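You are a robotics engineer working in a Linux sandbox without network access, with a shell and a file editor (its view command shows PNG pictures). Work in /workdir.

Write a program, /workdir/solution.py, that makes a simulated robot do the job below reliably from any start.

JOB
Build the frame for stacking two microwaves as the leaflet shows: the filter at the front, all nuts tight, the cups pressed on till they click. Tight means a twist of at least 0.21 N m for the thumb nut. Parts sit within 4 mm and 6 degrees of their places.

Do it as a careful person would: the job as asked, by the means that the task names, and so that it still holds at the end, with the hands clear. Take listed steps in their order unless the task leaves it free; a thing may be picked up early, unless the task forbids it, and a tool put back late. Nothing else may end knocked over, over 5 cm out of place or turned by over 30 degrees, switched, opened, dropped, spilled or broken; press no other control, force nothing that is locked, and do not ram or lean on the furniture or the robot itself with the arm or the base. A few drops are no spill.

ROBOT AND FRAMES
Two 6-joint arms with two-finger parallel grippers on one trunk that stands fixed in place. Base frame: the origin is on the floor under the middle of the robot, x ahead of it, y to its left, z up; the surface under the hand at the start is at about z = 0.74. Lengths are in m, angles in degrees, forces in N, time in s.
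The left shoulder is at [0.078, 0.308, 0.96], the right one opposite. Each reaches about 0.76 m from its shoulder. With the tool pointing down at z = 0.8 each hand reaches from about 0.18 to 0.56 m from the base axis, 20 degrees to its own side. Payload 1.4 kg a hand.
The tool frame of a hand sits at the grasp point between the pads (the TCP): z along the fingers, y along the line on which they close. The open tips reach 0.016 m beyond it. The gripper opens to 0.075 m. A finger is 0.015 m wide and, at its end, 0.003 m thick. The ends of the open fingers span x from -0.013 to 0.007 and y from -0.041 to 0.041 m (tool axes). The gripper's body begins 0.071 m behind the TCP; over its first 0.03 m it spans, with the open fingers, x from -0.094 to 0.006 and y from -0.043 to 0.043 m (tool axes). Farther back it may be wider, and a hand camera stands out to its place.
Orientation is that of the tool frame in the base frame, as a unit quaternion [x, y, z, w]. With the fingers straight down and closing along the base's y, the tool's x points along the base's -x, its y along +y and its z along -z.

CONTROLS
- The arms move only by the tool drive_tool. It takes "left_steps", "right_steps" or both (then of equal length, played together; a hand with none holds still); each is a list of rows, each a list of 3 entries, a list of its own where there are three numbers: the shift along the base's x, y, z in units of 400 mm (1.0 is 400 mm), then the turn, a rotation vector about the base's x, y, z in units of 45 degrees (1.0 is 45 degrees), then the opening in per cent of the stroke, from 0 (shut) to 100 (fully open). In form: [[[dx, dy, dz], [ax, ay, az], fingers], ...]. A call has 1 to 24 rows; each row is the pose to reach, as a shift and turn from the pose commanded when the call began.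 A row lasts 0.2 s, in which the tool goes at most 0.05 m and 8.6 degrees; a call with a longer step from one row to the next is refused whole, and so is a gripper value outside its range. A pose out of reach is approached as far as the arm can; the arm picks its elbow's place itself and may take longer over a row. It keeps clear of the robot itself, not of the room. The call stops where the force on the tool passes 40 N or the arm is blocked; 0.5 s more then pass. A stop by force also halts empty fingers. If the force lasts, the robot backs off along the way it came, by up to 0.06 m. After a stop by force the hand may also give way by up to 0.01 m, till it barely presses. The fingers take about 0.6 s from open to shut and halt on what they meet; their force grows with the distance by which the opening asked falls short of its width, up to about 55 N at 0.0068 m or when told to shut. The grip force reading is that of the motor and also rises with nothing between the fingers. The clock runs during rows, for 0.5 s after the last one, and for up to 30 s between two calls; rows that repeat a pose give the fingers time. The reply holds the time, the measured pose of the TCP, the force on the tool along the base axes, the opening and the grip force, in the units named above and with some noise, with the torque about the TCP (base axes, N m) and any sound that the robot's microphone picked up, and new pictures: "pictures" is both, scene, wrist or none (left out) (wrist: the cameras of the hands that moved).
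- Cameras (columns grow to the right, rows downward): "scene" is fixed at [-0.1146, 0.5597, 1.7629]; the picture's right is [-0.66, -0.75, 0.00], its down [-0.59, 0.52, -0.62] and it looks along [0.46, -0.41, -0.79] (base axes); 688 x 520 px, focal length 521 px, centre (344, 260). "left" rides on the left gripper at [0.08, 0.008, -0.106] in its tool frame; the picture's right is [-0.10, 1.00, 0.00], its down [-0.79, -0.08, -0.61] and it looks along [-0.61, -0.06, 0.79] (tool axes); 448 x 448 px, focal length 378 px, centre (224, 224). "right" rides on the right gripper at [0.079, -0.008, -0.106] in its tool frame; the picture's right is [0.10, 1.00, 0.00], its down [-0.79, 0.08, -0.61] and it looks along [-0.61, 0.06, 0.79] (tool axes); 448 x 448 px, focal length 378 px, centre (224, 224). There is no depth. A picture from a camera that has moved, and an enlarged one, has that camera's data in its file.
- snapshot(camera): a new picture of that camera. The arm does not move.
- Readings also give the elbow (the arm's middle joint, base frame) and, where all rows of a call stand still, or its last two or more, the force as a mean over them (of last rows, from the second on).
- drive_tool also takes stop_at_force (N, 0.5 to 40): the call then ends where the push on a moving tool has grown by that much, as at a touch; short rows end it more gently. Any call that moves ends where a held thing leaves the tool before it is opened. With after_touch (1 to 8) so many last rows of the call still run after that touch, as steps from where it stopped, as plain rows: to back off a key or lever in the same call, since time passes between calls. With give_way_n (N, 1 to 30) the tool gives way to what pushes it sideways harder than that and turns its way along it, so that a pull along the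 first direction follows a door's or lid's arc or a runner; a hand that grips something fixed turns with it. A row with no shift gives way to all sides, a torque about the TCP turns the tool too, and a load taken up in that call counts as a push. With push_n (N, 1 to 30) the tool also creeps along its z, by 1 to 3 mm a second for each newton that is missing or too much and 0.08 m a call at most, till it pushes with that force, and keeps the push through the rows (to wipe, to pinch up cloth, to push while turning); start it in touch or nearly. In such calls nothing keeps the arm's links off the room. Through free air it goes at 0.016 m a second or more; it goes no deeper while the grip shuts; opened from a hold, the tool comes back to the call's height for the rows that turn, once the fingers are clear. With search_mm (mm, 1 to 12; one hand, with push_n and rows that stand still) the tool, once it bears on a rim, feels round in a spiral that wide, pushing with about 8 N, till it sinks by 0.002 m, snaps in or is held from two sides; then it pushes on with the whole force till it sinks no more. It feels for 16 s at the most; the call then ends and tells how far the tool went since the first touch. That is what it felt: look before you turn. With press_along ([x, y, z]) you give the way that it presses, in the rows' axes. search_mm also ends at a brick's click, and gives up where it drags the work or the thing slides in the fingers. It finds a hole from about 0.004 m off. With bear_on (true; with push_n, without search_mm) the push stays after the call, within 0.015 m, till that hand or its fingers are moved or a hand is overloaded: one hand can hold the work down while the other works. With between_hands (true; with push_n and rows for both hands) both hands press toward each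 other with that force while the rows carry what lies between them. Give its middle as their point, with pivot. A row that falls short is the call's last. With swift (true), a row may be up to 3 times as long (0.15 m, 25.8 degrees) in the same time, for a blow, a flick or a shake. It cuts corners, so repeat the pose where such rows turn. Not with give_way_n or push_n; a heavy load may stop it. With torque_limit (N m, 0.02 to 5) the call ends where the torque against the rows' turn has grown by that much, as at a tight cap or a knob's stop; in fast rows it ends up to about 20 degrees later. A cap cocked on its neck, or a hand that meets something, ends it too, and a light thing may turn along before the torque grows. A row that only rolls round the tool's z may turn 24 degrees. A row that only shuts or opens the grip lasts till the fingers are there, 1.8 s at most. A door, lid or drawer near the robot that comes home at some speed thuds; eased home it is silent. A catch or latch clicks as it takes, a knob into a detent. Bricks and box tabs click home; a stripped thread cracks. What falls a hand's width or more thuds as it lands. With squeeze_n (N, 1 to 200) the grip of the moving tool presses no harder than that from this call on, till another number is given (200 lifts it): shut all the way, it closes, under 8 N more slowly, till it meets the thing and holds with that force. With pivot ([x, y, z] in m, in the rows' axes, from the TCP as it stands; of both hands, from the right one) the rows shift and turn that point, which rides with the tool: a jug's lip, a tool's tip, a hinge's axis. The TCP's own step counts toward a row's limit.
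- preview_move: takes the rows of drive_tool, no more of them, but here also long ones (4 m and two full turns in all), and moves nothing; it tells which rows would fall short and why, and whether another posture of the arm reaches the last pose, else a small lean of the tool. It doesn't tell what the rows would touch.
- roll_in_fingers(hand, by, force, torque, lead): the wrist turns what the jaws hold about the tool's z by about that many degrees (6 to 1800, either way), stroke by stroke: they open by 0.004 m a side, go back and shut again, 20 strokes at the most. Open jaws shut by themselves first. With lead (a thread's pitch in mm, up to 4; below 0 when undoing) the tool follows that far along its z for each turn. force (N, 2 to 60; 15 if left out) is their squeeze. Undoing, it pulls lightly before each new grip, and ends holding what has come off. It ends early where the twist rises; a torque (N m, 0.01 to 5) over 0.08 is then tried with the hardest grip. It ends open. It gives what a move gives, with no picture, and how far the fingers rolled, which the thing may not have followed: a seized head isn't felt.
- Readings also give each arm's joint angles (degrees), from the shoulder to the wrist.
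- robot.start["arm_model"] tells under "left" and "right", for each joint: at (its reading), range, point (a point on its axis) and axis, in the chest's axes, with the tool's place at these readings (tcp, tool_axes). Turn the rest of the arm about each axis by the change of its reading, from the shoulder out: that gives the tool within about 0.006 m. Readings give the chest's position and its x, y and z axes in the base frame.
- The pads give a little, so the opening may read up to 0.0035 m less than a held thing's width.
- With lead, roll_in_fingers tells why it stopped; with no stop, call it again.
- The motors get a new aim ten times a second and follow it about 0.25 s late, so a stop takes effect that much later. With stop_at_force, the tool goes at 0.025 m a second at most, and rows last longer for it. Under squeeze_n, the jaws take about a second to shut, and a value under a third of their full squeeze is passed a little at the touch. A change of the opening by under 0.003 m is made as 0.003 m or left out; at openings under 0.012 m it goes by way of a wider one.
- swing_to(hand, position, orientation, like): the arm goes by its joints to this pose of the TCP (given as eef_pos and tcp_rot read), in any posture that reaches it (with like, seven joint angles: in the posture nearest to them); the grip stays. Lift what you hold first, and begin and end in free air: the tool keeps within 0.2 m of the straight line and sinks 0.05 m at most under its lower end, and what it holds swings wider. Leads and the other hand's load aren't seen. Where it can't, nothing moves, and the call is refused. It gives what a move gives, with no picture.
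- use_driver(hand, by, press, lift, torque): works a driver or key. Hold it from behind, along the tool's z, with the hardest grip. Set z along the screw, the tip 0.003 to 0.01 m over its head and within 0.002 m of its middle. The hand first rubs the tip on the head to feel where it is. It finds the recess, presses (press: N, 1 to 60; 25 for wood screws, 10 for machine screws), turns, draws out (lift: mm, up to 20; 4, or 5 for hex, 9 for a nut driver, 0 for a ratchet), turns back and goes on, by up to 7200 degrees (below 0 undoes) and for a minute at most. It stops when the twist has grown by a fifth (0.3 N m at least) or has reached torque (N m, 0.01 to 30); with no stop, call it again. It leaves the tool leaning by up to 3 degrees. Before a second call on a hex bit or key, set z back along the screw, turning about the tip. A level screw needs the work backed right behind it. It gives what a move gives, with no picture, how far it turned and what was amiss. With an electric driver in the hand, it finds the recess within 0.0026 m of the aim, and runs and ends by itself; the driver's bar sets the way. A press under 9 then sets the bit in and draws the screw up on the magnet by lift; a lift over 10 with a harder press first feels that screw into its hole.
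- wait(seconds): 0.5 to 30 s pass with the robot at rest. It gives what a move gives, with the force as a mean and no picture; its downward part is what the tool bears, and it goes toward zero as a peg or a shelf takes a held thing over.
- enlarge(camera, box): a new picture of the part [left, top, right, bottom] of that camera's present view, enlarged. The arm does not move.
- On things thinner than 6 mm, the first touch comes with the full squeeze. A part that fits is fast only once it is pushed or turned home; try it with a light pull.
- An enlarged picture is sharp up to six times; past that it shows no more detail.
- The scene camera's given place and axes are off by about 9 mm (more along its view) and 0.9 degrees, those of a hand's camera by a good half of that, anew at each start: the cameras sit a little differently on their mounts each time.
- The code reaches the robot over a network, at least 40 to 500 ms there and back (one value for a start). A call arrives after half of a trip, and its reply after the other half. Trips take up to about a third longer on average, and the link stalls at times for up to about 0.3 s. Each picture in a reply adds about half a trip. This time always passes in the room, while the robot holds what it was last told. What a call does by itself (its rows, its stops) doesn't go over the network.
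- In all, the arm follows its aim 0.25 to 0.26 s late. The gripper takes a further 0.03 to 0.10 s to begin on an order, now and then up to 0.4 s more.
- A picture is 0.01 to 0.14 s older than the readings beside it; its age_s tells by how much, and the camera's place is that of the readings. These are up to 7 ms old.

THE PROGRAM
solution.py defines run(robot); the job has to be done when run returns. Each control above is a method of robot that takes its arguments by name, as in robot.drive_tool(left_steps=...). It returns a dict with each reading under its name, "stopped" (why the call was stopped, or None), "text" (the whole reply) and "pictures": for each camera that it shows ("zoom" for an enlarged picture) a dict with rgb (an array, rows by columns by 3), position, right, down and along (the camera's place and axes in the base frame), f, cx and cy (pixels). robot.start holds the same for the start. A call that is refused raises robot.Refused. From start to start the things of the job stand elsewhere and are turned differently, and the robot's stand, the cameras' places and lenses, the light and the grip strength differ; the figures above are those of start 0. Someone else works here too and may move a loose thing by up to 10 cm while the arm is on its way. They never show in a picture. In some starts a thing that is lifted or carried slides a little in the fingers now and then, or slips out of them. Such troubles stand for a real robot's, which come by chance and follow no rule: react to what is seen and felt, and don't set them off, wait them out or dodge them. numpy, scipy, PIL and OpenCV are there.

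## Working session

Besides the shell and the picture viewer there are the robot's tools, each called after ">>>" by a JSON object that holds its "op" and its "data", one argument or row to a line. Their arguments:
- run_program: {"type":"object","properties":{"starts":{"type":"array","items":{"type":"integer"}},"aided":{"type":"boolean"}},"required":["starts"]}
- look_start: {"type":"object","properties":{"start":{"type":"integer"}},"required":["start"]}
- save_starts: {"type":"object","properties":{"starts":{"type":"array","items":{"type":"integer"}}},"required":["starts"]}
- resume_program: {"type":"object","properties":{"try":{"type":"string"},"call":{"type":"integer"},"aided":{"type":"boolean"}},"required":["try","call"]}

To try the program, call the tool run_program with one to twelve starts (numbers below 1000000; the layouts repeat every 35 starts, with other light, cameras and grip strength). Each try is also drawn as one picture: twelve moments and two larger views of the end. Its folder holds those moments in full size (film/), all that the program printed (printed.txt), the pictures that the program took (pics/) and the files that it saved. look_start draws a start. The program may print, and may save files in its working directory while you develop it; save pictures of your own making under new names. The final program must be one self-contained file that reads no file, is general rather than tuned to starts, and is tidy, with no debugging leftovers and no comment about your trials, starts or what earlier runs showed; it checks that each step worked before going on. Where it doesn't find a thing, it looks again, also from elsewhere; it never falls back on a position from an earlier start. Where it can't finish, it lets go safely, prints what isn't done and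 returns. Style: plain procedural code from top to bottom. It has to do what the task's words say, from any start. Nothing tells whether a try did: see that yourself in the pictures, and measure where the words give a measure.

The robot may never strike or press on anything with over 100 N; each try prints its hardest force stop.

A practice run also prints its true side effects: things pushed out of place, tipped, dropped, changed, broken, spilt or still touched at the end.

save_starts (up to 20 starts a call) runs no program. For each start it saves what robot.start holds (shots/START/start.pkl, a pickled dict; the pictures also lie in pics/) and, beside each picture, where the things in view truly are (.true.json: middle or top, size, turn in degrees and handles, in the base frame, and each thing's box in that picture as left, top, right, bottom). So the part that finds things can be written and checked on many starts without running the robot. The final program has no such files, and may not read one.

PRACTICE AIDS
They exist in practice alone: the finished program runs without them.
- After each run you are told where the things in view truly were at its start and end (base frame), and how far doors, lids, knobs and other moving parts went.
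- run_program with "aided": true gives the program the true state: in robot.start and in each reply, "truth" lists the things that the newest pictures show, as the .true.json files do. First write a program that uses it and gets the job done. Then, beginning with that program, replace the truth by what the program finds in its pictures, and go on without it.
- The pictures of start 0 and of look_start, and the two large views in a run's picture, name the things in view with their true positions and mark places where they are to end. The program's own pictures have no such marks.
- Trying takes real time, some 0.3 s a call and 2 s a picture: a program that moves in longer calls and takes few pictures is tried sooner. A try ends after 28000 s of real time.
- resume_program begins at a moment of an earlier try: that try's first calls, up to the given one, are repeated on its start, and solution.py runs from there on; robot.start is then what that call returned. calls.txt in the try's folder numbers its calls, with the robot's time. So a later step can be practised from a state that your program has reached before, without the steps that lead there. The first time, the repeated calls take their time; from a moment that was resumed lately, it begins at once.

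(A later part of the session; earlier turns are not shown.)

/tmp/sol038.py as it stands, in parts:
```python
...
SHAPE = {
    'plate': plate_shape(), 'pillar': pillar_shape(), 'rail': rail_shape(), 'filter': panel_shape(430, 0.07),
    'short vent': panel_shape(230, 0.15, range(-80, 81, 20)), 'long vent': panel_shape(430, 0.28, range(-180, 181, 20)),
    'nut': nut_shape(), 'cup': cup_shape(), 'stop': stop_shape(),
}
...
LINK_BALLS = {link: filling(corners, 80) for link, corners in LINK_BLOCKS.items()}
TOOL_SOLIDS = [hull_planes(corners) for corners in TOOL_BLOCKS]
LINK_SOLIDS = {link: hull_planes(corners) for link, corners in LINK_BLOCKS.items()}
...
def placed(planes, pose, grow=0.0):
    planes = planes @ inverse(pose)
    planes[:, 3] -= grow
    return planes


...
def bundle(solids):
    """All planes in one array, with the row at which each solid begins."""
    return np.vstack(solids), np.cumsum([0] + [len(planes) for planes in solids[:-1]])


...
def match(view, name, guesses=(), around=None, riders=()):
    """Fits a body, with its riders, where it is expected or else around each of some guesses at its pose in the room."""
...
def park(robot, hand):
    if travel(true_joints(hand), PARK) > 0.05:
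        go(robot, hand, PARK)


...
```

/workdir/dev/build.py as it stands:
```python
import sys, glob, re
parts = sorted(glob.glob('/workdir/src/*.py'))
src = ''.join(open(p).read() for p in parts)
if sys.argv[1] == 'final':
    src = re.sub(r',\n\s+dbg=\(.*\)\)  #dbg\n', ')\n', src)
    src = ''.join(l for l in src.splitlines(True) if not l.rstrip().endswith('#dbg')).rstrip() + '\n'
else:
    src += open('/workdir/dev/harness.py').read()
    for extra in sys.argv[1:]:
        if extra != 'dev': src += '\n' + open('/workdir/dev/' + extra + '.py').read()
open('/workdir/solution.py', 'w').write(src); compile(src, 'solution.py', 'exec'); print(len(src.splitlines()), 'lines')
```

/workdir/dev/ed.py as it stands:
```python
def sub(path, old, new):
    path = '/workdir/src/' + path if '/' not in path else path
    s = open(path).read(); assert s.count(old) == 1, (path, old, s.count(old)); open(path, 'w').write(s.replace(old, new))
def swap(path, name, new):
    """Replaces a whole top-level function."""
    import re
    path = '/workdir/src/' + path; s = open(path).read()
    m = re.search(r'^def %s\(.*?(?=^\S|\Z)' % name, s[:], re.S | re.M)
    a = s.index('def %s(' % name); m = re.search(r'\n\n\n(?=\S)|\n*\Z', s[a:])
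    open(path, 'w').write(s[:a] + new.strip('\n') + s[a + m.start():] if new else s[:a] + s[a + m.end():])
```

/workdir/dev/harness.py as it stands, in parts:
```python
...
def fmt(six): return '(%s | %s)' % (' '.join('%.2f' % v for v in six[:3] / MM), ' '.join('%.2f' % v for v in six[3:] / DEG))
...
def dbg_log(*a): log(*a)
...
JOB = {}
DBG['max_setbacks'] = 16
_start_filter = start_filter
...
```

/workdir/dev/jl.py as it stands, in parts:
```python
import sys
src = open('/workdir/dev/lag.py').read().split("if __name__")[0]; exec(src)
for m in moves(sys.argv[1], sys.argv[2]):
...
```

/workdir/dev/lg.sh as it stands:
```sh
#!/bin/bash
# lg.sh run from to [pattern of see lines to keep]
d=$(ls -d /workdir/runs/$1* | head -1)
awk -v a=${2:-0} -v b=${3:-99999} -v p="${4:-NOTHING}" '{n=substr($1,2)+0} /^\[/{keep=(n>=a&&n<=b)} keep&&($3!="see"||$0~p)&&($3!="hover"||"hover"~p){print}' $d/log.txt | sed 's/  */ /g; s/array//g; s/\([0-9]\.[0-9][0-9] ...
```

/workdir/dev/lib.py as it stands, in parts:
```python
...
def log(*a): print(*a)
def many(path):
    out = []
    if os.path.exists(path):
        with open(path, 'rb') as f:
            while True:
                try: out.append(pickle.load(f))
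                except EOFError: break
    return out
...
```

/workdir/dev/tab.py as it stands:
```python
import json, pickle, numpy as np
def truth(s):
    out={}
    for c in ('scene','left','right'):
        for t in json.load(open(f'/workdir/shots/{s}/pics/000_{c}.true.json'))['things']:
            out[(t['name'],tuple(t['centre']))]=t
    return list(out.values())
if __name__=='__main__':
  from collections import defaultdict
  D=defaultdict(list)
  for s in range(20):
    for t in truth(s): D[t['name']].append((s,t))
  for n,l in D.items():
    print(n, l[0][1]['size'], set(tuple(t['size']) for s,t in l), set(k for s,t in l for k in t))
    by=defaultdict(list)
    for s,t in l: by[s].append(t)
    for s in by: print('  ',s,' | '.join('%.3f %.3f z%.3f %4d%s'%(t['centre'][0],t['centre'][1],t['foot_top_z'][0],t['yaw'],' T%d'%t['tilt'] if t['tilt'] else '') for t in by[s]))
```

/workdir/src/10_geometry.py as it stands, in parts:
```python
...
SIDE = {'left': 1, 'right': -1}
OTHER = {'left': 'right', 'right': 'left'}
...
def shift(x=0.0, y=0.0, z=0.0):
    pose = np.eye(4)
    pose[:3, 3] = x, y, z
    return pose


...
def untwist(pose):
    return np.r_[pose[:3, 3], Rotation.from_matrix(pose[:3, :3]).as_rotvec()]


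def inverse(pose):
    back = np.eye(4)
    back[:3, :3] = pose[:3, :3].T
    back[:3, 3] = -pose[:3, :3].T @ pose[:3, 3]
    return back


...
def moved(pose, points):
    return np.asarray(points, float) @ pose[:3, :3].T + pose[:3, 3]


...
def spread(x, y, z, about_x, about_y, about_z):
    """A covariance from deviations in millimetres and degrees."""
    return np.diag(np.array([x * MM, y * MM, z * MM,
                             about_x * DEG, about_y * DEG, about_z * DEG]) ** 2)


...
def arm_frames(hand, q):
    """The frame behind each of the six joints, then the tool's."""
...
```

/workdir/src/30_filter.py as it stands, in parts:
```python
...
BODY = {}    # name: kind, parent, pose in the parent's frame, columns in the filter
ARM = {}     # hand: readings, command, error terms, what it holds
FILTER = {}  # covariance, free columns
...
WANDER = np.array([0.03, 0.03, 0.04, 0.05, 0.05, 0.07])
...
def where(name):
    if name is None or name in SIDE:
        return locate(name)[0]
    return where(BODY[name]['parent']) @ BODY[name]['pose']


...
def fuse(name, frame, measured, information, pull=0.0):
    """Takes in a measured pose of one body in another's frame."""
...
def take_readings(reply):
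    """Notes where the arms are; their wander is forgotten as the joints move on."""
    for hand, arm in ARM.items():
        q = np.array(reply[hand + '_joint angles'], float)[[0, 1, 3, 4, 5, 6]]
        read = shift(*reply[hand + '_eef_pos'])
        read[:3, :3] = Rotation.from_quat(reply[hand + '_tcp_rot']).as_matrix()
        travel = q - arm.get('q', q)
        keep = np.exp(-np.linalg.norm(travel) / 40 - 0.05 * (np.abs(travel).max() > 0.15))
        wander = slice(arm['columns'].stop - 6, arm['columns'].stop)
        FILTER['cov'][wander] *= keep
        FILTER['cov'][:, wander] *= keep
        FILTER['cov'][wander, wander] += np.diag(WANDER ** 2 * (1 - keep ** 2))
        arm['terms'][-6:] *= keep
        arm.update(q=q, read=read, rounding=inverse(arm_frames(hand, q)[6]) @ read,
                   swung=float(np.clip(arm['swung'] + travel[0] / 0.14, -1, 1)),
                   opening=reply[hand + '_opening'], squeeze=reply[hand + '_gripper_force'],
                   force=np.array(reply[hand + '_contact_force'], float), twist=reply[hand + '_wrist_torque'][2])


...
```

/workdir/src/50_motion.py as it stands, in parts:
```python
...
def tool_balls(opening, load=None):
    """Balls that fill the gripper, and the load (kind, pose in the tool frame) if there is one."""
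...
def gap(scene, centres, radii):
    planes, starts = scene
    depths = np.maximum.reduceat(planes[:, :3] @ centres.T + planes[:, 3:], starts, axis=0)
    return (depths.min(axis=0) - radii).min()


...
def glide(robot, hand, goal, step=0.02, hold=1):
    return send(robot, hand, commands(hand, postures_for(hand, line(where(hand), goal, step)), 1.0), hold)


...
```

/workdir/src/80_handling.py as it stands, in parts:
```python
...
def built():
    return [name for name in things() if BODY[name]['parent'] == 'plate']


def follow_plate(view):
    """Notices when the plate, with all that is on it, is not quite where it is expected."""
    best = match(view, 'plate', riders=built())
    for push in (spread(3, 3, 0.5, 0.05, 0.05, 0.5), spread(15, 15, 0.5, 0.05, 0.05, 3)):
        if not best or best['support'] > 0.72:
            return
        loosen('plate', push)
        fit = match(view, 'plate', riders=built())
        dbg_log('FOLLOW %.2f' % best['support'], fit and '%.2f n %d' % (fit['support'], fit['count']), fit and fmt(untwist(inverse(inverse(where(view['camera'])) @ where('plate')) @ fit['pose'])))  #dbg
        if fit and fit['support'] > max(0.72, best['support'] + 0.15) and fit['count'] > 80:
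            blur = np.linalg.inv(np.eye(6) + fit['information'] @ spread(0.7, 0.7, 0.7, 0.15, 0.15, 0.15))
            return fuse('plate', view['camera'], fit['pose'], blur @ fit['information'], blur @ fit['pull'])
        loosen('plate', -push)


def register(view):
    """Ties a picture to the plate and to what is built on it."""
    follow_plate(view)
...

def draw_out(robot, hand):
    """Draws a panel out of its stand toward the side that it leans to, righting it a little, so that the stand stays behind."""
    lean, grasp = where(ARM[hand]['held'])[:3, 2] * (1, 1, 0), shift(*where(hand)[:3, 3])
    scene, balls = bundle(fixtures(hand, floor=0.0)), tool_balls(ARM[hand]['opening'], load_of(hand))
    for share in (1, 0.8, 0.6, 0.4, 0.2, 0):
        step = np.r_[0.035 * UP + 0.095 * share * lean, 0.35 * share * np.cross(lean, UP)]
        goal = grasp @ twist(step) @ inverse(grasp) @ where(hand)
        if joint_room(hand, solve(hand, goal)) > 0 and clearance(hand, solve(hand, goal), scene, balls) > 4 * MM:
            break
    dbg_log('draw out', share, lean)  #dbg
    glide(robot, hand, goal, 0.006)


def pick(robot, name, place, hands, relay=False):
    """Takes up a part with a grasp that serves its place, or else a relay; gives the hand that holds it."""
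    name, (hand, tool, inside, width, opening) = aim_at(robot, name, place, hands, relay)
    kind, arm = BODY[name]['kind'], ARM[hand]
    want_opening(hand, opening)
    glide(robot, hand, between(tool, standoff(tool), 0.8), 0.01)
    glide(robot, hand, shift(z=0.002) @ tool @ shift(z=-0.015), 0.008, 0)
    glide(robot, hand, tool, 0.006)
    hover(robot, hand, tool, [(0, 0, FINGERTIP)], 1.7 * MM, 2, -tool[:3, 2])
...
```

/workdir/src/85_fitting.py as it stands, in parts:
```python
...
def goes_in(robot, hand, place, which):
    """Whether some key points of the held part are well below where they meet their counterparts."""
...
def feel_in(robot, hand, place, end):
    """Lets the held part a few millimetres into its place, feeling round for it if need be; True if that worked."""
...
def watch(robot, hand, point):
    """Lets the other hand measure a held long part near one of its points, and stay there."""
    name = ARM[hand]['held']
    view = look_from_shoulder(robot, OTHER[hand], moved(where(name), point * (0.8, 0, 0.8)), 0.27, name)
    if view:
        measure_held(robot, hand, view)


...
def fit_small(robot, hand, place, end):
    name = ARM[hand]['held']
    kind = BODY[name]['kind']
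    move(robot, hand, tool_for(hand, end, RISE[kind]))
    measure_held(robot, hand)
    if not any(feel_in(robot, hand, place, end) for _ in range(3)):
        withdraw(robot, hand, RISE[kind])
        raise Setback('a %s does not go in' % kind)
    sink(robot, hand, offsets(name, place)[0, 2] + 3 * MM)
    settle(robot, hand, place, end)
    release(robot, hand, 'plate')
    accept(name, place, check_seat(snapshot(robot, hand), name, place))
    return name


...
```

```bash
cd /workdir; cat > /tmp/e.py <<'EOF'
import sys; sys.path.insert(0,'/workdir/dev')
from ed import *
swap('30_filter.py','loosen','''
def wander_columns(hand):
    return slice(ARM[hand]['columns'].stop - 6, ARM[hand]['columns'].stop)


def loosen(name, cov):
    """Adds to the doubt about a body's pose, or about a hand's joint angles."""
    columns = wander_columns(name) if name in SIDE else BODY[name]['columns']
    FILTER['cov'][columns, columns] += cov
''')
sub('30_filter.py',"wander = slice(arm['columns'].stop - 6, arm['columns'].stop)","wander = wander_columns(hand)")
swap('80_handling.py','follow_plate','''
def follow_plate(view):
    """Notices when the arm, or the plate with all that is on it, is not quite where it is expected."""
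    best = match(view, 'plate', riders=built())
    for name, push, count, support in ((BODY[view['camera']]['parent'], np.diag(WANDER * 5) ** 2, 40, 0.85),
                                       ('plate', spread(3, 3, 0.5, 0.05, 0.05, 0.5), 80, 0.72),
                                       ('plate', spread(15, 15, 0.5, 0.05, 0.05, 3), 80, 0.72)):
        if not best or best['support'] > 0.72:
            return
        loosen(name, push)
        fit = match(view, 'plate', riders=built())
        dbg_log('FOLLOW %s %.2f' % (name, best['support']), fit and '%.2f n %d sur %.1f' % (fit['support'], fit['count'], fit['surprise']), fit and fmt(untwist(inverse(inverse(where(view['camera'])) @ where('plate')) @ fit['pose'])))  #dbg
        if fit and fit['support'] > max(support, best['support'] + 0.15) and fit['count'] > count and fit['surprise'] < 4:
            blur = np.linalg.inv(np.eye(6) + fit['information'] @ spread(0.7, 0.7, 0.7, 0.15, 0.15, 0.15))
            return fuse('plate', view['camera'], fit['pose'], blur @ fit['information'], blur @ fit['pull'])
        loosen(name, -push)
''')
sub('80_handling.py','''def pick(robot, name''','''def pull_clear(robot, hand):
    """Draws a rail out from under the robot's base, if its end reaches there."""
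    under = 0.175 - moved(where(ARM[hand]['held']), SHAPE['rail']['corners'])[:, 0].min()
    if under > 0:
        glide(robot, hand, shift(z=0.01) @ where(hand), 0.004)
        glide(robot, hand, shift(x=under) @ where(hand), 0.006)


def pick(robot, name''')
sub('80_handling.py','''        draw_out(robot, hand)
''','''        draw_out(robot, hand)
    elif kind == 'rail':
        pull_clear(robot, hand)
''')
EOF
python3 /tmp/e.py; grep -n "def watch" -A8 src/85_fitting.py
```

```text
132:def watch(robot, hand, point):
133-    """Lets the other hand measure a held long part near one of its points, and stay there."""
134-    name = ARM[hand]['held']
135-    view = look_from_shoulder(robot, OTHER[hand], moved(where(name), point * (0.8, 0, 0.8)), 0.27, name)
136-    if view:
137-        measure_held(robot, hand, view)
138-
139-
140-def far_end_first(hand, place):
```

```bash
cd /workdir; cat > /tmp/e.py <<'EOF'
import sys; sys.path.insert(0,'/workdir/dev')
from ed import *
sub('85_fitting.py','''"""Lets the other hand measure a held long part near one of its points, and stay there."""''','''"""Lets the other hand measure a held part near one of its points, and stay there."""''')
sub('85_fitting.py','''def far_end_first(hand, place):''','''def second_opinion(robot, hand, place):
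    """Whether the other hand sees a held small part in its place, in case the holder's posture is misjudged."""
    loosen(hand, np.diag(WANDER * 8) ** 2)
    watch(robot, hand, np.zeros(3))
    park(robot, OTHER[hand])
    return goes_in(robot, hand, place, slice(None))


def far_end_first(hand, place):''')
sub('85_fitting.py','''if not any(feel_in(robot, hand, place, end) for _ in range(3)):''','''if not any(feel_in(robot, hand, place, end) or second_opinion(robot, hand, place) for _ in range(3)):''')
sub('/workdir/dev/harness.py',"DBG['max_setbacks'] = 16","DBG['max_setbacks'] = 10")
EOF
python3 /tmp/e.py; python3 dev/build.py dev
```

```text
2490 lines
```

>>> {"op": "run_program", "data": {
  "starts": [35,36,37,39,41,44],
  "aided": true
}}

```text
start 35: the program ran to its end; ended at 1430 s after 702 calls; force stops 1, the hardest at 40 N; side effects: none; picture: runs/046_start35/film.png
truly, at the start (base frame, m): stacking plate middle [0.495, 0.011, 0.781], turned -89.0 degrees; air filter middle [0.263, 0.022, 0.772], turned -94.0 degrees; short vent panel middle [0.488, 0.4, 0.772], turned 0.0 degrees; top rail middle [0.496, 0.325, 0.768], turned -90.0 degrees; rear stop middle [0.444, 0.513, 0.772], turned -13.0 degrees; corner pillar middle [0.484, 0.642, 0.765], turned 26.0 degrees; corner pillar middle [0.642, 0.498, 0.765], turned -77.0 degrees; long vent panel middle [0.706, -0.014, 0.772], turned -93.0 degrees; short vent panel middle [0.506, -0.382, 0.772], turned -2.0 degrees; top rail middle [0.518, -0.307, 0.768], turned -92.0 degrees; rear stop middle [0.259, -0.616, 0.764], turned -58.0 degrees; corner pillar middle [0.284, -0.382, 0.765], turned 95.0 degrees; corner pillar middle [0.461, -0.655, 0.765], turned 165.0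 degrees; thumb nut middle [0.318, 0.565, 0.755], turned -48.0 degrees; foot cup middle [0.502, 0.556, 0.757], turned -90.0 degrees; thumb nut middle [0.394, 0.55, 0.755], turned 10.0 degrees
truly, at the end (base frame, m): stacking plate middle [0.496, 0.01, 0.781], turned -89.0 degrees; air filter middle [0.263, 0.022, 0.772], turned -94.0 degrees; short vent panel middle [0.488, 0.4, 0.772], turned 0.0 degrees; top rail middle [0.496, 0.325, 0.768], turned -90.0 degrees; rear stop middle [0.444, 0.513, 0.772], turned -13.0 degrees; corner pillar middle [0.36, 0.236, 0.769], turned 2.0 degrees; corner pillar middle [0.619, 0.243, 0.769], turned -88.0 degrees; long vent panel middle [0.611, 0.005, 0.771], turned -93.0 degrees; short vent panel middle [0.506, -0.382, 0.772], turned -2.0 degrees; top rail middle [0.518, -0.307, 0.768], turned -92.0 degrees; rear stop middle [0.259, -0.616, 0.764], turned -58.0 degrees; corner pillar middle [0.632, -0.216, 0.769], turned -179.0 degrees; corner pillar middle [0.371, -0.223, 0.769], turned -179.0 degrees; thumb nut middle [0.318, 0.565, 0.755], turned -48.0 degrees; foot cup middle [0.502, 0.556, 0.757], turned -90.0 degrees; thumb nut middle [0.394, 0.55, 0.755], turned 10.0 degrees

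start 36: the program ran to its end; ended at 2420 s after 988 calls; force stops 0; side effects: none; picture: runs/046_start36/film.png
truly, at the start (base frame, m): stacking plate middle [0.438, 0.003, 0.781], turned -86.0 degrees; air filter middle [0.215, 0.063, 0.772], turned -95.0 degrees; short vent panel middle [0.492, 0.398, 0.772], turned -2.0 degrees; top rail middle [0.497, 0.322, 0.768], turned -92.0 degrees; rear stop middle [0.77, 0.434, 0.764], turned 3.0 degrees; corner pillar middle [0.219, 0.579, 0.765], turned -117.0 degrees; corner pillar middle [0.315, 0.467, 0.773], turned 24.0 degrees; long vent panel middle [0.662, -0.039, 0.772], turned -92.0 degrees; short vent panel middle [0.466, -0.396, 0.772], turned -2.0 degrees; top rail middle [0.478, -0.321, 0.768], turned -92.0 degrees; rear stop middle [0.222, -0.556, 0.764], turned -29.0 degrees; corner pillar middle [0.489, -0.636, 0.765], turned -14.0 degrees; corner pillar middle [0.311, -0.641, 0.765], turned -34.0 degrees; thumb nut middle [0.298, 0.537, 0.755], turned -90.0 degrees; foot cup middle [0.442, 0.543, 0.757], turned 24.0 degrees; thumb nut middle [0.369, 0.555, 0.755], turned 13.0 degrees
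truly, at the end (base frame, m): stacking plate middle [0.438, 0.003, 0.781], turned -86.0 degrees; air filter middle [0.309, -0.007, 0.768], turned -86.0 degrees; top rail middle [0.438, 0.232, 0.802], turned -86.0 degrees; rear stop middle [0.64, 0.245, 0.819], turned -87.0 degrees; corner pillar middle [0.293, 0.223, 0.769], turned -86.0 degrees; corner pillar middle [0.553, 0.241, 0.769], turned 94.0 degrees; long vent panel middle [0.569, 0.01, 0.768], turned -86.0 degrees; short vent panel middle [0.452, -0.227, 0.768], turned 4.0 degrees; top rail middle [0.467, -0.227, 0.802], turned -86.0 degrees; rear stop middle [0.669, -0.213, 0.819], turned 93.0 degrees; corner pillar middle [0.583, -0.219, 0.769], turned 4.0 degrees; corner pillar middle [0.323, -0.235, 0.769], turned 3.0 degrees; thumb nut middle [0.553, 0.241, 0.811], turned 167.0 degrees; foot cup middle [0.244, 0.22, 0.813], turned 23.0 degrees; foot cup middle [0.604, 0.243, 0.813], turned -137.0 degrees; thumb nut middle [0.323, -0.235, 0.811], turned 125.0 degrees
The frame is built.

start 37: the program ran to its end; ended at 2072 s after 1068 calls; force stops 2, the hardest at 40 N; side effects: none; picture: runs/046_start37/film.png
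truly, at the start (base frame, m): stacking plate middle [0.449, -0.008, 0.781], turned -90.0 degrees; air filter middle [0.212, -0.106, 0.772], turned -91.0 degrees; short vent panel middle [0.395, 0.383, 0.772], turned 3.0 degrees; top rail middle [0.408, 0.308, 0.768], turned -87.0 degrees; rear stop middle [0.695, 0.276, 0.764], turned -124.0 degrees; corner pillar middle [0.24, 0.462, 0.765], turned -68.0 degrees; corner pillar middle [0.35, 0.683, 0.765], turned -157.0 degrees; long vent panel middle [0.666, 0.004, 0.772], turned -80.0 degrees; short vent panel middle [0.487, -0.41, 0.772], turned -2.0 degrees; top rail middle [0.498, -0.335, 0.768], turned -92.0 degrees; rear stop middle [0.597, -0.553, 0.764], turned -91.0 degrees; corner pillar middle [0.275, -0.642, 0.765], turned -1.0 degrees; corner pillar middle [0.686, -0.455, 0.765], turned 177.0 degrees; thumb nut middle [0.362, 0.559, 0.755], turned -99.0 degrees; foot cup middle [0.501, 0.544, 0.757], turned -92.0 degrees; thumb nut middle [0.411, 0.545, 0.755], turned -92.0 degrees
truly, at the end (base frame, m): stacking plate middle [0.449, -0.008, 0.781], turned -90.0 degrees; air filter middle [0.319, -0.008, 0.768], turned -90.0 degrees; short vent panel middle [0.448, 0.223, 0.768], turned 0.0 degrees; top rail middle [0.461, 0.223, 0.802], turned -90.0 degrees; rear stop middle [0.695, 0.276, 0.764], turned -124.0 degrees; corner pillar middle [0.578, 0.223, 0.769], turned 180.0 degrees; corner pillar middle [0.318, 0.222, 0.769], turned -179.0 degrees; long vent panel middle [0.579, -0.006, 0.768], turned -90.0 degrees; short vent panel middle [0.449, -0.239, 0.768], turned 0.0 degrees; top rail middle [0.464, -0.239, 0.802], turned -90.0 degrees; rear stop middle [0.597, -0.553, 0.764], turned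 -91.0 degrees; corner pillar middle [0.58, -0.238, 0.769], turned -179.0 degrees; thumb nut middle [0.318, 0.222, 0.811], turned -134.0 degrees; foot cup middle [0.501, 0.544, 0.757], turned -92.0 degrees; thumb nut middle [0.578, 0.223, 0.811], turned -105.0 degrees; foot cup middle [0.498, 0.474, 0.757], turned -92.0 degrees

start 39: the program ran to its end; ended at 1056 s after 531 calls; force stops 4, the hardest at 46 N; side effects: stack filter on the floor; picture: runs/046_start39/film.png
truly, at the start (base frame, m): stacking plate middle [0.425, -0.01, 0.781], turned -89.0 degrees; air filter middle [0.223, -0.045, 0.772], turned -92.0 degrees; short vent panel middle [0.442, 0.386, 0.772], turned -2.0 degrees; top rail middle [0.448, 0.31, 0.768], turned -92.0 degrees; rear stop middle [0.585, 0.562, 0.764], turned 7.0 degrees; corner pillar middle [0.612, 0.463, 0.765], turned 73.0 degrees; corner pillar middle [0.354, 0.623, 0.765], turned -34.0 degrees; long vent panel middle [0.67, -0.067, 0.772], turned -85.0 degrees; short vent panel middle [0.33, -0.41, 0.772], turned -2.0 degrees; top rail middle [0.341, -0.336, 0.768], turned -92.0 degrees; rear stop middle [0.626, -0.424, 0.764], turned 81.0 degrees; corner pillar middle [0.652, -0.507, 0.765], turned 153.0 degrees; corner pillar middle [0.625, -0.607, 0.765], turned 95.0 degrees; thumb nut middle [0.238, 0.51, 0.747], turned 91.0 degrees; foot cup middle [0.453, 0.54, 0.757], turned -90.0 degrees; thumb nut middle [0.349, 0.544, 0.756], turned -26.0 degrees
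truly, at the end (base frame, m): stacking plate middle [0.425, -0.01, 0.781], turned -89.0 degrees; air filter middle [-0.008, 0.283, 0.037], turned 138.0 degrees; short vent panel middle [0.42, 0.221, 0.768], turned 1.0 degrees; top rail middle [0.451, 0.243, 0.766], turned -98.0 degrees; rear stop middle [0.585, 0.562, 0.764], turned 7.0 degrees; corner pillar middle [0.549, 0.223, 0.769], turned 92.0 degrees; short vent panel middle [0.43, -0.24, 0.768], turned 1.0 degrees; top rail middle [0.433, -0.286, 0.768], turned -89.0 degrees; rear stop middle [0.626, -0.424, 0.764], turned 81.0 degrees; corner pillar middle [0.56, -0.237, 0.769], turned -179.0 degrees; corner pillar middle [0.3, -0.243, 0.769], turned -179.0 degrees; thumb nut middle [0.238, 0.51, 0.747], turned 91.0 degrees; foot cup middle [0.453, 0.54, 0.757], turned -90.0 degrees; thumb nut middle [0.349, 0.544, 0.756], turned -26.0 degrees; foot cup middle [0.453, 0.47, 0.757], turned -90.0 degrees; thumb nut middle [0.282, -0.555, 0.755], turned 136.0 degrees

start 41: the program ran to its end; ended at 1528 s after 742 calls; force stops 0; side effects: stack rail2 is still touched; picture: runs/046_start41/film.png
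truly, at the start (base frame, m): stacking plate middle [0.412, 0.018, 0.781], turned -90.0 degrees; air filter middle [0.182, 0.015, 0.772], turned -88.0 degrees; short vent panel middle [0.309, 0.407, 0.772], turned 0.0 degrees; top rail middle [0.318, 0.332, 0.768], turned -90.0 degrees; rear stop middle [0.558, 0.532, 0.764], turned -140.0 degrees; corner pillar middle [0.443, 0.623, 0.765], turned 86.0 degrees; corner pillar middle [0.254, 0.466, 0.773], turned 6.0 degrees; long vent panel middle [0.625, 0.003, 0.772], turned -92.0 degrees; short vent panel middle [0.456, -0.383, 0.772], turned 7.0 degrees; top rail middle [0.455, -0.308, 0.768], turned -83.0 degrees; rear stop middle [0.412, -0.644, 0.764], turned 49.0 degrees; corner pillar middle [0.183, -0.346, 0.765], turned -152.0 degrees; corner pillar middle [0.578, -0.454, 0.765], turned -104.0 degrees; foot cup middle [0.403, 0.54, 0.757], turned -90.0 degrees; thumb nut middle [0.313, 0.537, 0.755], turned -90.0 degrees; foot cup middle [0.403, 0.47, 0.757], turned -90.0 degrees
truly, at the end (base frame, m): stacking plate middle [0.412, 0.018, 0.781], turned -90.0 degrees; air filter middle [0.283, 0.018, 0.783], turned -90.0 degrees; short vent panel middle [0.412, 0.248, 0.768], turned 0.0 degrees; top rail middle [0.425, 0.247, 0.802], turned -90.0 degrees; rear stop middle [0.558, 0.532, 0.764], turned -140.0 degrees; corner pillar middle [0.282, 0.248, 0.769], turned 91.0 degrees; corner pillar middle [0.542, 0.248, 0.769], turned 90.0 degrees; long vent panel middle [0.543, 0.018, 0.768], turned -90.0 degrees; short vent panel middle [0.412, -0.212, 0.768], turned 0.0 degrees; top rail middle [0.274, -0.443, 1.078], turned -125.0 degrees; rear stop middle [0.412, -0.644, 0.764], turned 49.0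 degrees; corner pillar middle [0.282, -0.213, 0.769], turned -90.0 degrees; corner pillar middle [0.542, -0.213, 0.769], turned -91.0 degrees; foot cup middle [0.403, 0.54, 0.757], turned -90.0 degrees; thumb nut middle [0.313, 0.537, 0.755], turned -90.0 degrees; foot cup middle [0.403, 0.47, 0.757], turned -90.0 degrees

start 44: the program ran to its end; ended at 1364 s after 778 calls; force stops 0; side effects: stack vent1 is still touched; picture: runs/046_start44/film.png
truly, at the start (base frame, m): stacking plate middle [0.45, 0.002, 0.781], turned -93.0 degrees; air filter middle [0.228, -0.063, 0.772], turned -82.0 degrees; short vent panel middle [0.448, 0.393, 0.772], turned 0.0 degrees; top rail middle [0.456, 0.318, 0.768], turned -90.0 degrees; rear stop middle [0.457, 0.606, 0.764], turned 74.0 degrees; corner pillar middle [0.23, 0.399, 0.765], turned 134.0 degrees; corner pillar middle [0.267, 0.47, 0.765], turned 5.0 degrees; long vent panel middle [0.668, -0.047, 0.772], turned -84.0 degrees; short vent panel middle [0.387, -0.403, 0.772], turned -3.0 degrees; top rail middle [0.399, -0.329, 0.768], turned -93.0 degrees; rear stop middle [0.306, -0.65, 0.764], turned -40.0 degrees; corner pillar middle [0.219, -0.651, 0.765], turned 154.0 degrees; corner pillar middle [0.702, -0.513, 0.765], turned 128.0 degrees; thumb nut middle [0.348, 0.517, 0.755], turned -90.0 degrees; foot cup middle [0.51, 0.512, 0.757], turned -42.0 degrees; thumb nut middle [0.413, 0.517, 0.755], turned -90.0 degrees
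truly, at the end (base frame, m): stacking plate middle [0.451, 0.002, 0.781], turned -93.0 degrees; air filter middle [0.228, -0.063, 0.772], turned -82.0 degrees; short vent panel middle [0.28, 0.448, 1.067], turned 35.0 degrees; top rail middle [0.456, 0.318, 0.768], turned -90.0 degrees; rear stop middle [0.457, 0.606, 0.764], turned 74.0 degrees; corner pillar middle [0.592, 0.225, 0.769], turned -93.0 degrees; corner pillar middle [0.333, 0.238, 0.769], turned -3.0 degrees; long vent panel middle [0.581, -0.003, 0.768], turned -93.0 degrees; short vent panel middle [0.387, -0.403, 0.772], turned -3.0 degrees; top rail middle [0.399, -0.329, 0.768], turned -93.0 degrees; rear stop middle [0.306, -0.65, 0.764], turned -40.0 degrees; corner pillar middle [0.309, -0.222, 0.769], turned 177.0 degrees; corner pillar middle [0.569, -0.234, 0.769], turned 178.0 degrees; thumb nut middle [0.348, 0.517, 0.755], turned -90.0 degrees; foot cup middle [0.51, 0.512, 0.757], turned -42.0 degrees; thumb nut middle [0.413, 0.517, 0.755], turned -90.0 degrees
```

```bash
cd /workdir; python3 dev/sum.py 046 16; grep -h CHECKPOINT runs/046_start36/log.txt | awk '{printf "%s%s %s; ", $2,$4,$5}'
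```

```text
046_start35 | 5 long vent@183 380s r408 | 253 long vent does not go in x9; 645 R:6 (right): force on tool passe; 676 long vent does not sit in its place; 701 long vent is not where it was; 701 FAILED T; RuntimeError: too many setbacks ...6
046_start36 | 20 stop@937 2288s r2806 | 120 stop is not where it was; 394 R:left out of reach, approached ; 396 R:right out of reach, approached x9; 987 ALL DONE ...4
046_start37 | 13 nut@996 1878s r2558 | 98 pillar does not sit in its place x3; 454 R:left out of reach, approached  x3; 462 rail does not sit in its place; 499 R:left out of reach, approached  x3; 507 rail does not sit in its place; 544 R:left out of reach, approached  x3; 552 rail does not sit in its place; 583 R:left out of reach, approached  x4; 593 rail does not sit in its place; 627 R:left out of reach, approached  x4; 896 R:9 (left): held thing left tool; 896 hand is stopped at nut; 905 R:9 (left): held thing left tool; 905 hand is stopped at nut; 1054 R:6 (right): force on tool passe; 1054 hand is stopped at nut ...20
046_start39 | 8 filter@363 660s r779 | 244 R:left out of reach, approached  x8; 307 R:right out of reach, approached x22; 335 short vent does not go in; 408 R:left out of reach, approached  x3; 439 filter does not sit in its place; 461 R:12 (left): force on tool passe; 461 left arm was stopped on its way; 467 R:12 (left): force on tool passe; 467 left arm was stopped on its way; 473 R:12 (left): force on tool passe; 473 left arm was stopped on its way; 479 R:left upper arm leant on someth; 481 R:3 (left): force on tool passed; 481 left arm was stopped on its way; 487 R:left upper arm leant on someth; 489 R:13 (left): held thing left too ...21
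046_start41 | 10 rail@482 1074s r1254 | 318 filter is out of reach; 371 filter does not sit in its place; 511 R:right out of reach, approached x4; 519 rail does not go in; 534 R:right out of reach, approached x3; 540 rail does not go in; 552 R:right out of reach, approached x3; 558 rail does not go in; 600 R:right out of reach, approached x2; 608 rail does not go in; 626 R:right out of reach, approached x2; 632 rail does not go in; 645 R:right out of reach, approached x3; 651 rail does not go in; 685 R:right out of reach, approached x4; 695 rail does not go in ...22
046_start44 | 6 short vent@345 730s r778 | 75 R:"left out of reach, approached; 145 pillar is not where it was; 273 long vent does not sit in its place; 374 R:left out of reach, approached  x21; 402 short vent does not go in; 417 R:right out of reach, approached; 419 R:left out of reach, approached  x21; 447 short vent does not go in; 463 R:right out of reach, approached; 465 R:left out of reach, approached  x21; 493 short vent does not go in; 509 R:right out of reach, approached; 511 R:left out of reach, approached  x21; 539 short vent does not go in; 544 R:right out of reach, approached x2; 557 R:left out of reach, approached  x21 ...31
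169s]1 pillar; 420s]2 pillar; 465s]3 pillar; 517s]4 pillar; 561s]5 long; 681s]6 short; 768s]7 short; 866s]8 filter; 978s]9 rail; 1045s]10 rail; 1116s]11 nut; 1319s]12 nut; 1516s]13 nut; 1730s]14 nut; 1911s]15 cup; 2003s]16 cup; 2078s]17 cup; 2157s]18 cup; 2228s]19 stop; 2288s]20 stop; 
```

```bash
cd /workdir; grep -h REPLY runs/046*/log.txt | sed 's/^\[[0-9]* [0-9]*s\] *//; s/[0-9]\+\(\.[0-9]*\)\?/N/g' | sort | uniq -c | sort -rn | cut -c1-330 | head -20; bash dev/lg.sh 046_start44 345 405 hover | cut -c1-140 | head -70
```

```text
    217 REPLY drive_tool None ['left hand out of reach, approached as far as the arm can: row N (row N: the arm would meet the other arm; short by N m and N degrees)']
     68 REPLY drive_tool None ['right hand out of reach, approached as far as the arm can: row N (row N: the arm would meet the other arm; short by N m and N degrees)']
      4 REPLY drive_tool None ['heard: snap']
      3 REPLY drive_tool stopped in row N (right hand): the force on the tool passed its limit at N N (the readings are from after the stop); the commanded pose is now the measured one ['stopped in row N (right hand): the force on the tool passed its limit at N N (the readings are from after the stop); the commanded pose is now 
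      2 REPLY drive_tool stopped in row N (left hand): the held thing left the tool; the commanded pose is now the measured one ['stopped in row N (left hand): the held thing left the tool; the commanded pose is now the measured one']
      2 REPLY drive_tool stopped in row N (left hand): the force on the tool passed its limit at N N (the readings are from after the stop); the commanded pose is now the measured one ['the left upper arm leant on something, up to N N', 'stopped in row N (left hand): the force on the tool passed its limit at N N (the readings ar
      2 REPLY drive_tool stopped in row N (left hand): the force on the tool passed its limit at N N (the readings are from after the stop); the commanded pose is now the measured one ['stopped in row N (left hand): the force on the tool passed its limit at N N (the readings are from after the stop); the commanded pose is now th
      2 REPLY drive_tool None ['the left upper arm leant on something, up to N N']
      1 REPLY swing_to None ['heard: thud']
      1 REPLY drive_tool stopped in row N (left hand): the held thing left the tool; the commanded pose is now the measured one ['heard: thud, thud', 'stopped in row N (left hand): the held thing left the tool; the commanded pose is now the measured one']
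      1 REPLY drive_tool None ["left hand out of reach, approached as far as the arm can: row N (row N: the arm would meet the robot's body; short by N m and N degrees)"]
[345 730s] CHECKPOINT 6 short vent real 778
[350 744s] grasp short vent 1 22 0.4 ('left', 'steep 1', 3, 'lean 0', ([ 0., 0., 18.]), ([-12., 45., 88., 48., 90., -13.]))
[352 747s] grasp short vent 1 22 0.2 ('left', 'steep 1', 3, 'lean 0', ([ 0., 0., 18.]), ([-12., 45., 88., 48., 90., -13.]))
[355 752s] hover [[-0.8, 0.2, -0.0]] 0.37
[356 754s] closed short vent 1 2.5 of 3.0 58.3 (2.46 0.00 1.51 | 0.04 0.19 -0.27)
[356 754s] draw out 1 [-0.00 -0.00 0. ]
[358 758s] lifted [ -2.03 -0.25 -10.61] [-1.68 0.29 -3.54] [ 1. 0.4 -3.2]
[368 777s] at [[-1.9, 0.2, 80.1], [-2.5, -0.3, 63.2]] [-0.4 -0.2 -0.3]
[368 777s] hover [[-0.2, -0.7, 10.1]] 0.40
[369 780s] hover [[0.0, -1.0, 0.1]] 0.24
[371 782s] at [[-1.6, -0.2, 62.3], [-2.4, 0.3, 43.5]] [-0.5 -0.2 -0.5]
[373 786s] hover [[-4.6, 0.2, 9.7]] 0.45
[374 788s] REPLY drive_tool None ['left hand out of reach, approached as far as the arm can: row 4 (row 4: the arm would meet the other arm;
[374 788s] hover [[-2.5, -0.3, 12.5]] 0.45
[375 789s] REPLY drive_tool None ['left hand out of reach, approached as far as the arm can: row 4 (row 4: the arm would meet the other arm;
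[375 789s] hover [[-1.4, -0.5, 14.0]] 0.46
[376 791s] REPLY drive_tool None ['left hand out of reach, approached as far as the arm can: row 4 (row 4: the arm would meet the other arm;
[376 791s] hover [[-0.8, -0.8, 13.8]] 0.39
[377 792s] REPLY drive_tool None ['left hand out of reach, approached as far as the arm can: row 4 (row 4: the arm would meet the other arm;
[378 793s] REPLY drive_tool None ['left hand out of reach, approached as far as the arm can: row 1 (row 1: the arm would meet the other arm;
[379 794s] at [[2.0, -0.6, 63.0], [1.3, 0.6, 44.4]] [ 0.8 -0.1 -0.4]
[379 794s] missed at -0.4, aimed at 0.0
[380 797s] hover [[-0.7, -1.0, 12.6]] 0.33
[381 799s] REPLY drive_tool None ['left hand out of reach, approached as far as the arm can: row 7 (row 7: the arm would meet the other arm;
[381 799s] hover [[-0.7, -0.7, 6.4]] 0.18
[382 801s] REPLY drive_tool None ['left hand out of reach, approached as far as the arm can: row 5 (row 5: the arm would meet the other arm;
[382 801s] hover [[-0.8, -0.7, 9.7]] 0.15
[383 803s] REPLY drive_tool None ['left hand out of reach, approached as far as the arm can: row 5 (row 5: the arm would meet the other arm;
[383 803s] hover [[-0.1, -0.8, 10.2]] 0.15
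[384 805s] REPLY drive_tool None ['left hand out of reach, approached as far as the arm can: row 6 (row 6: the arm would meet the other arm;
[385 806s] REPLY drive_tool None ['left hand out of reach, approached as far as the arm can: row 2 (row 2: the arm would meet the other arm;
[386 807s] at [[2.2, 1.6, 59.6], [1.5, 2.1, 41.0]] [-0.6 -0.6 -0.4]
[386 807s] missed at 1.9, aimed at 2.0
[387 809s] REPLY drive_tool None ['left hand out of reach, approached as far as the arm can: row 5 (row 5: the arm would meet the other arm;
[387 809s] hover [[-1.4, 4.0, 12.8]] 0.59
[388 810s] REPLY drive_tool None ['left hand out of reach, approached as far as the arm can: row 1 (row 1: the arm would meet the other arm;
[388 810s] hover [[-1.4, 3.9, 12.8]] 0.59
[389 811s] REPLY drive_tool None ['left hand out of reach, approached as far as the arm can: row 1 (row 1: the arm would meet the other arm;
[389 811s] hover [[-1.3, 3.8, 12.7]] 0.59
[390 812s] REPLY drive_tool None ['left hand out of reach, approached as far as the arm can: row 1 (row 1: the arm would meet the other arm;
[390 812s] hover [[-1.2, 3.8, 12.7]] 0.59
[391 813s] REPLY drive_tool None ['left hand out of reach, approached as far as the arm can: row 1 (row 1: the arm would meet the other arm;
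[392 814s] REPLY drive_tool None ['left hand out of reach, approached as far as the arm can: row 1 (row 1: the arm would meet the other arm;
[393 814s] at [[1.8, 0.9, 64.1], [1.1, 1.5, 45.1]] [-2. 0.4 -1.7]
[393 814s] missed at 1.1, aimed at -2.5
[394 817s] hover [[4.5, 2.6, 13.6]] 0.80
[395 818s] REPLY drive_tool None ['left hand out of reach, approached as far as the arm can: row 1 (row 1: the arm would meet the other arm;
[395 818s] hover [[4.5, 2.6, 13.6]] 0.80
[396 819s] REPLY drive_tool None ['left hand out of reach, approached as far as the arm can: row 1 (row 1: the arm would meet the other arm;
[396 819s] hover [[4.5, 2.6, 13.6]] 0.80
[397 820s] REPLY drive_tool None ['left hand out of reach, approached as far as the arm can: row 1 (row 1: the arm would meet the other arm;
[397 820s] hover [[4.4, 2.6, 13.6]] 0.80
[398 821s] REPLY drive_tool None ['left hand out of reach, approached as far as the arm can: row 1 (row 1: the arm would meet the other arm;
[399 822s] REPLY drive_tool None ['left hand out of reach, approached as far as the arm can: row 1 (row 1: the arm would meet the other arm;
[400 823s] at [[7.5, 0.0, 66.5], [7.0, 0.9, 51.5]] [ 3.2 -0.3 -0.1]
[400 823s] missed at 0.3, aimed at -2.5
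[402 828s] SETBACK a short vent does not go in
```

```bash
cd /workdir; cat dev/lib.py | head -40; cat dev/calls.py | head -20; grep -h "other arm" runs/046_start44/log.txt | head -3 | cut -c1-260
```

```text
import glob as _g
exec(''.join(open(p).read() for p in sorted(_g.glob('/workdir/src/*.py'))) + open('/workdir/dev/harness.py').read())
def log(*a): print(*a)
def many(path):
    out = []
    if os.path.exists(path):
        with open(path, 'rb') as f:
            while True:
                try: out.append(pickle.load(f))
                except EOFError: break
    return out
def rundir(r): return (_g.glob('/workdir/runs/%s' % r) or sorted(_g.glob('/workdir/runs/%s*' % r)))[0]
def load_view(run, vid):
    d = pickle.load(open('%s/v/%04d.pkl' % (rundir(run), int(vid)), 'rb')); restore(d['state'])
    v = make_view(dict(rgb=cv2.imdecode(d['png'], 1), f=d['f'], cx=d['centre'][0], cy=d['centre'][1]), d['camera']); v['id'] = '%04d' % int(vid)
    return v
def view_ids(run): return sorted(int(os.path.basename(p)[:4]) for p in _g.glob(rundir(run) + '/v/*.pkl'))
def dots(img, U, col, sc, r=0.6):
    for u in U: cv2.circle(img, tuple(np.round((u * sc - 0.5) * 16).astype(int).tolist()), int(16 * r), col, -1, cv2.LINE_AA, 4)
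def overlay(view, fits, sc=1.0):
    img = cv2.resize(np.ascontiguousarray(view['rgb']), None, fx=sc, fy=sc, interpolation=cv2.INTER_CUBIC if sc > 1 else cv2.INTER_AREA)
    for f in fits:
        U = project(view, moved(f['pose'], f['dbg'][2])); g = f['dbg'][1]
        dots(img, U[g], (0, 255, 0) if f.get('found', True) else (255, 255, 0), sc); dots(img, U[~g], (255, 0, 255), sc)
    cv2.putText(img, view.get('id', ''), (2, 12), 0, 0.45, (255, 255, 0), 1)
    return img
def sheet(imgs, cols, out='/workdir/m.png'):
    h = max(i.shape[0] for i in imgs); w = max(i.shape[1] for i in imgs); cols = min(cols, len(imgs))
    W = np.zeros((h * ((len(imgs) + cols - 1) // cols), w * cols, 3), np.uint8)
    for k, i in enumerate(imgs): W[h * (k // cols):h * (k // cols) + i.shape[0], w * (k % cols):w * (k % cols) + i.shape[1]] = i
    cv2.imwrite(out, W[..., ::-1])
def dbg_sight(view, name, fit, found):
    if fit:
        view.setdefault('fits', []).append(dict(fit, found=found, name=name))
        if VERBOSE[0]: print('  see', view.get('id'), name, found, 'sup %.2f n %d sur %.1f' % (fit['support'], fit['count'], fit['surprise']), fmt(untwist(inverse(inverse(where(view['camera'])) @ where(name)) @ fit['pose'])), fit.get('note', ''))
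def dbg_view(view): pass
def plot(series, w=440, h=300, title=''):
    img = np.full((h, w, 3), 255, np.uint8); X = np.concatenate([s[0] for s in series]); Y = np.concatenate([s[1] for s in series])
    x0, x1, y0, y1 = X.min(), X.max() + 1e-9, Y.min(), Y.max() + 1e-9
    f = lambda x, y: (int(45 + (x - x0) / (x1 - x0) * (w - 55)), int(h - 20 - (y - y0) / (y1 - y0) * (h - 40)))
import sys
exec(open('/workdir/dev/lib.py').read())
run, hand, a, b = sys.argv[1], sys.argv[2], int(sys.argv[3]), int(sys.argv[4])
for c in many(rundir(run) + '/calls.pkl'):
    if a <= c['n'] <= b and c['control'] not in ('snapshot', 'enlarge'):
        A = c['arms'][hand]; d = untwist(inverse(A['command']) @ A['read'])
        print(c['n'], '%.0f' % c['t'], c['control'][:5], (A['read'][:3, 3] / MM).round(1), 'lag', ((A['read'][:3, 3] - A['command'][:3, 3]) / MM).round(1), (d[3:] / DEG).round(1), 'F', A['force'], 'T', A['torque'], 'o %.1f' % (A['opening'] / MM), A['squeeze'])
[374 788s]   REPLY drive_tool None ['left hand out of reach, approached as far as the arm can: row 4 (row 4: the arm would meet the other arm; short by 0.005 m and 0.0 degrees)']
[375 789s]   REPLY drive_tool None ['left hand out of reach, approached as far as the arm can: row 4 (row 4: the arm would meet the other arm; short by 0.004 m and 0.0 degrees)']
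[376 791s]   REPLY drive_tool None ['left hand out of reach, approached as far as the arm can: row 4 (row 4: the arm would meet the other arm; short by 0.004 m and 0.0 degrees)']
```

```bash
cd /workdir; cat > dev/armgap.py <<'EOF'
import sys
exec(open('/workdir/dev/lib.py').read())
def solids(hand,q,op):
    fr=arm_frames(hand,q); S={}
    for l,p in LINK_SOLIDS.items(): S['L%d'%l]=placed(p,fr[l])
    for i,p in enumerate(TOOL_SOLIDS): S['T%d'%i]=placed(p,fr[6])
    return S
def balls(hand,q,op):
    fr=arm_frames(hand,q); B={}
    for l in (1,2,3): B['L%d'%l]=np.c_[moved(fr[l],LINK_BALLS[l][:,:3]),LINK_BALLS[l][:,3]]
    b=tool_balls(op); B['T']=np.c_[moved(fr[6],b[:,:3]),b[:,3]]
    return B
def g(c):
    S=solids('left',c['arms']['left']['q'],0.05); B=balls('right',c['arms']['right']['q'],c['arms']['right']['opening'])
    r=[(gap(bundle([s]),b[:,:3],b[:,3]),a,k) for a,s in S.items() for k,b in B.items()]
    return min(r)
for d in sorted(_g.glob('/workdir/runs/%s*'%sys.argv[1])):
    L=open(d+'/log.txt').read().split('\n'); bad={int(l[1:].split()[0]) for l in L if 'other arm' in l}
    C=many(d+'/calls.pkl'); R=[(c['n'],g(c)) for c in C]
    seen={}
    for n,x in R:
        if n in bad: seen.setdefault((x[1],x[2],n//40),[]).append(round(x[0]*1000))
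    print(d[-7:], {k:(min(v),max(v)) for k,v in seen.items()})
    print('    ok min', sorted((round(x[0]*1000),x[1],x[2],n) for n,x in R if not any(abs(n-b)<4 for b in bad))[:8:2])
EOF
python3 dev/armgap.py 046
```

```text
start35 {}
    ok min [(21, 'T0', 'L2', 586), (22, 'T0', 'L2', 501), (22, 'T0', 'L2', 625), (22, 'T0', 'L2', 629)]
start36 {('T0', 'T', 9): (21, 21), ('T0', 'T', 10): (21, 21), ('T2', 'L2', 12): (27, 27)}
    ok min [(6, 'T2', 'L2', 366), (6, 'T2', 'L2', 368), (7, 'T2', 'L2', 364), (11, 'T0', 'T', 472)]
start37 {('L1', 'T', 11): (31, 32), ('L1', 'T', 12): (32, 32), ('L1', 'T', 13): (30, 32), ('L1', 'T', 14): (31, 31), ('L1', 'T', 15): (31, 31)}
    ok min [(16, 'T2', 'L2', 356), (18, 'T2', 'T', 421), (18, 'T2', 'T', 423), (19, 'T2', 'T', 418)]
start39 {('L1', 'T', 6): (21, 23), ('T2', 'L2', 7): (26, 28), ('T2', 'L2', 8): (27, 28), ('T2', 'T', 10): (1, 3)}
    ok min [(-1, 'T0', 'L2', 299), (0, 'T0', 'L2', 183), (0, 'T0', 'L2', 297), (0, 'T0', 'L2', 301)]
start41 {('T2', 'L2', 12): (17, 17), ('T2', 'L2', 13): (18, 21), ('T2', 'L2', 15): (17, 20), ('T2', 'L2', 16): (25, 25), ('T2', 'L2', 17): (19, 20), ('T2', 'L2', 18): (20, 21)}
    ok min [(2, 'T0', 'L2', 291), (7, 'T0', 'L2', 289), (8, 'T2', 'L2', 284), (9, 'T0', 'L2', 292)]
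start44 {('L2', 'T', 9): (19, 20), ('L2', 'T', 10): (17, 19), ('L2', 'T', 11): (14, 18), ('L2', 'T', 12): (13, 15), ('L2', 'T', 13): (14, 16), ('L2', 'T', 14): (14, 15), ('L2', 'T', 15): (13, 16), ('L2', 'T', 16): (12, 14), ('L2', 'T', 17): (11, 13), ('L2', 'T', 18): (11, 18), ('L2', 'T', 19): (16, 17)}
    ok min [(10, 'L2', 'T', 632), (11, 'L2', 'T', 363), (11, 'L2', 'T', 678), (12, 'L2', 'T', 679)]
```

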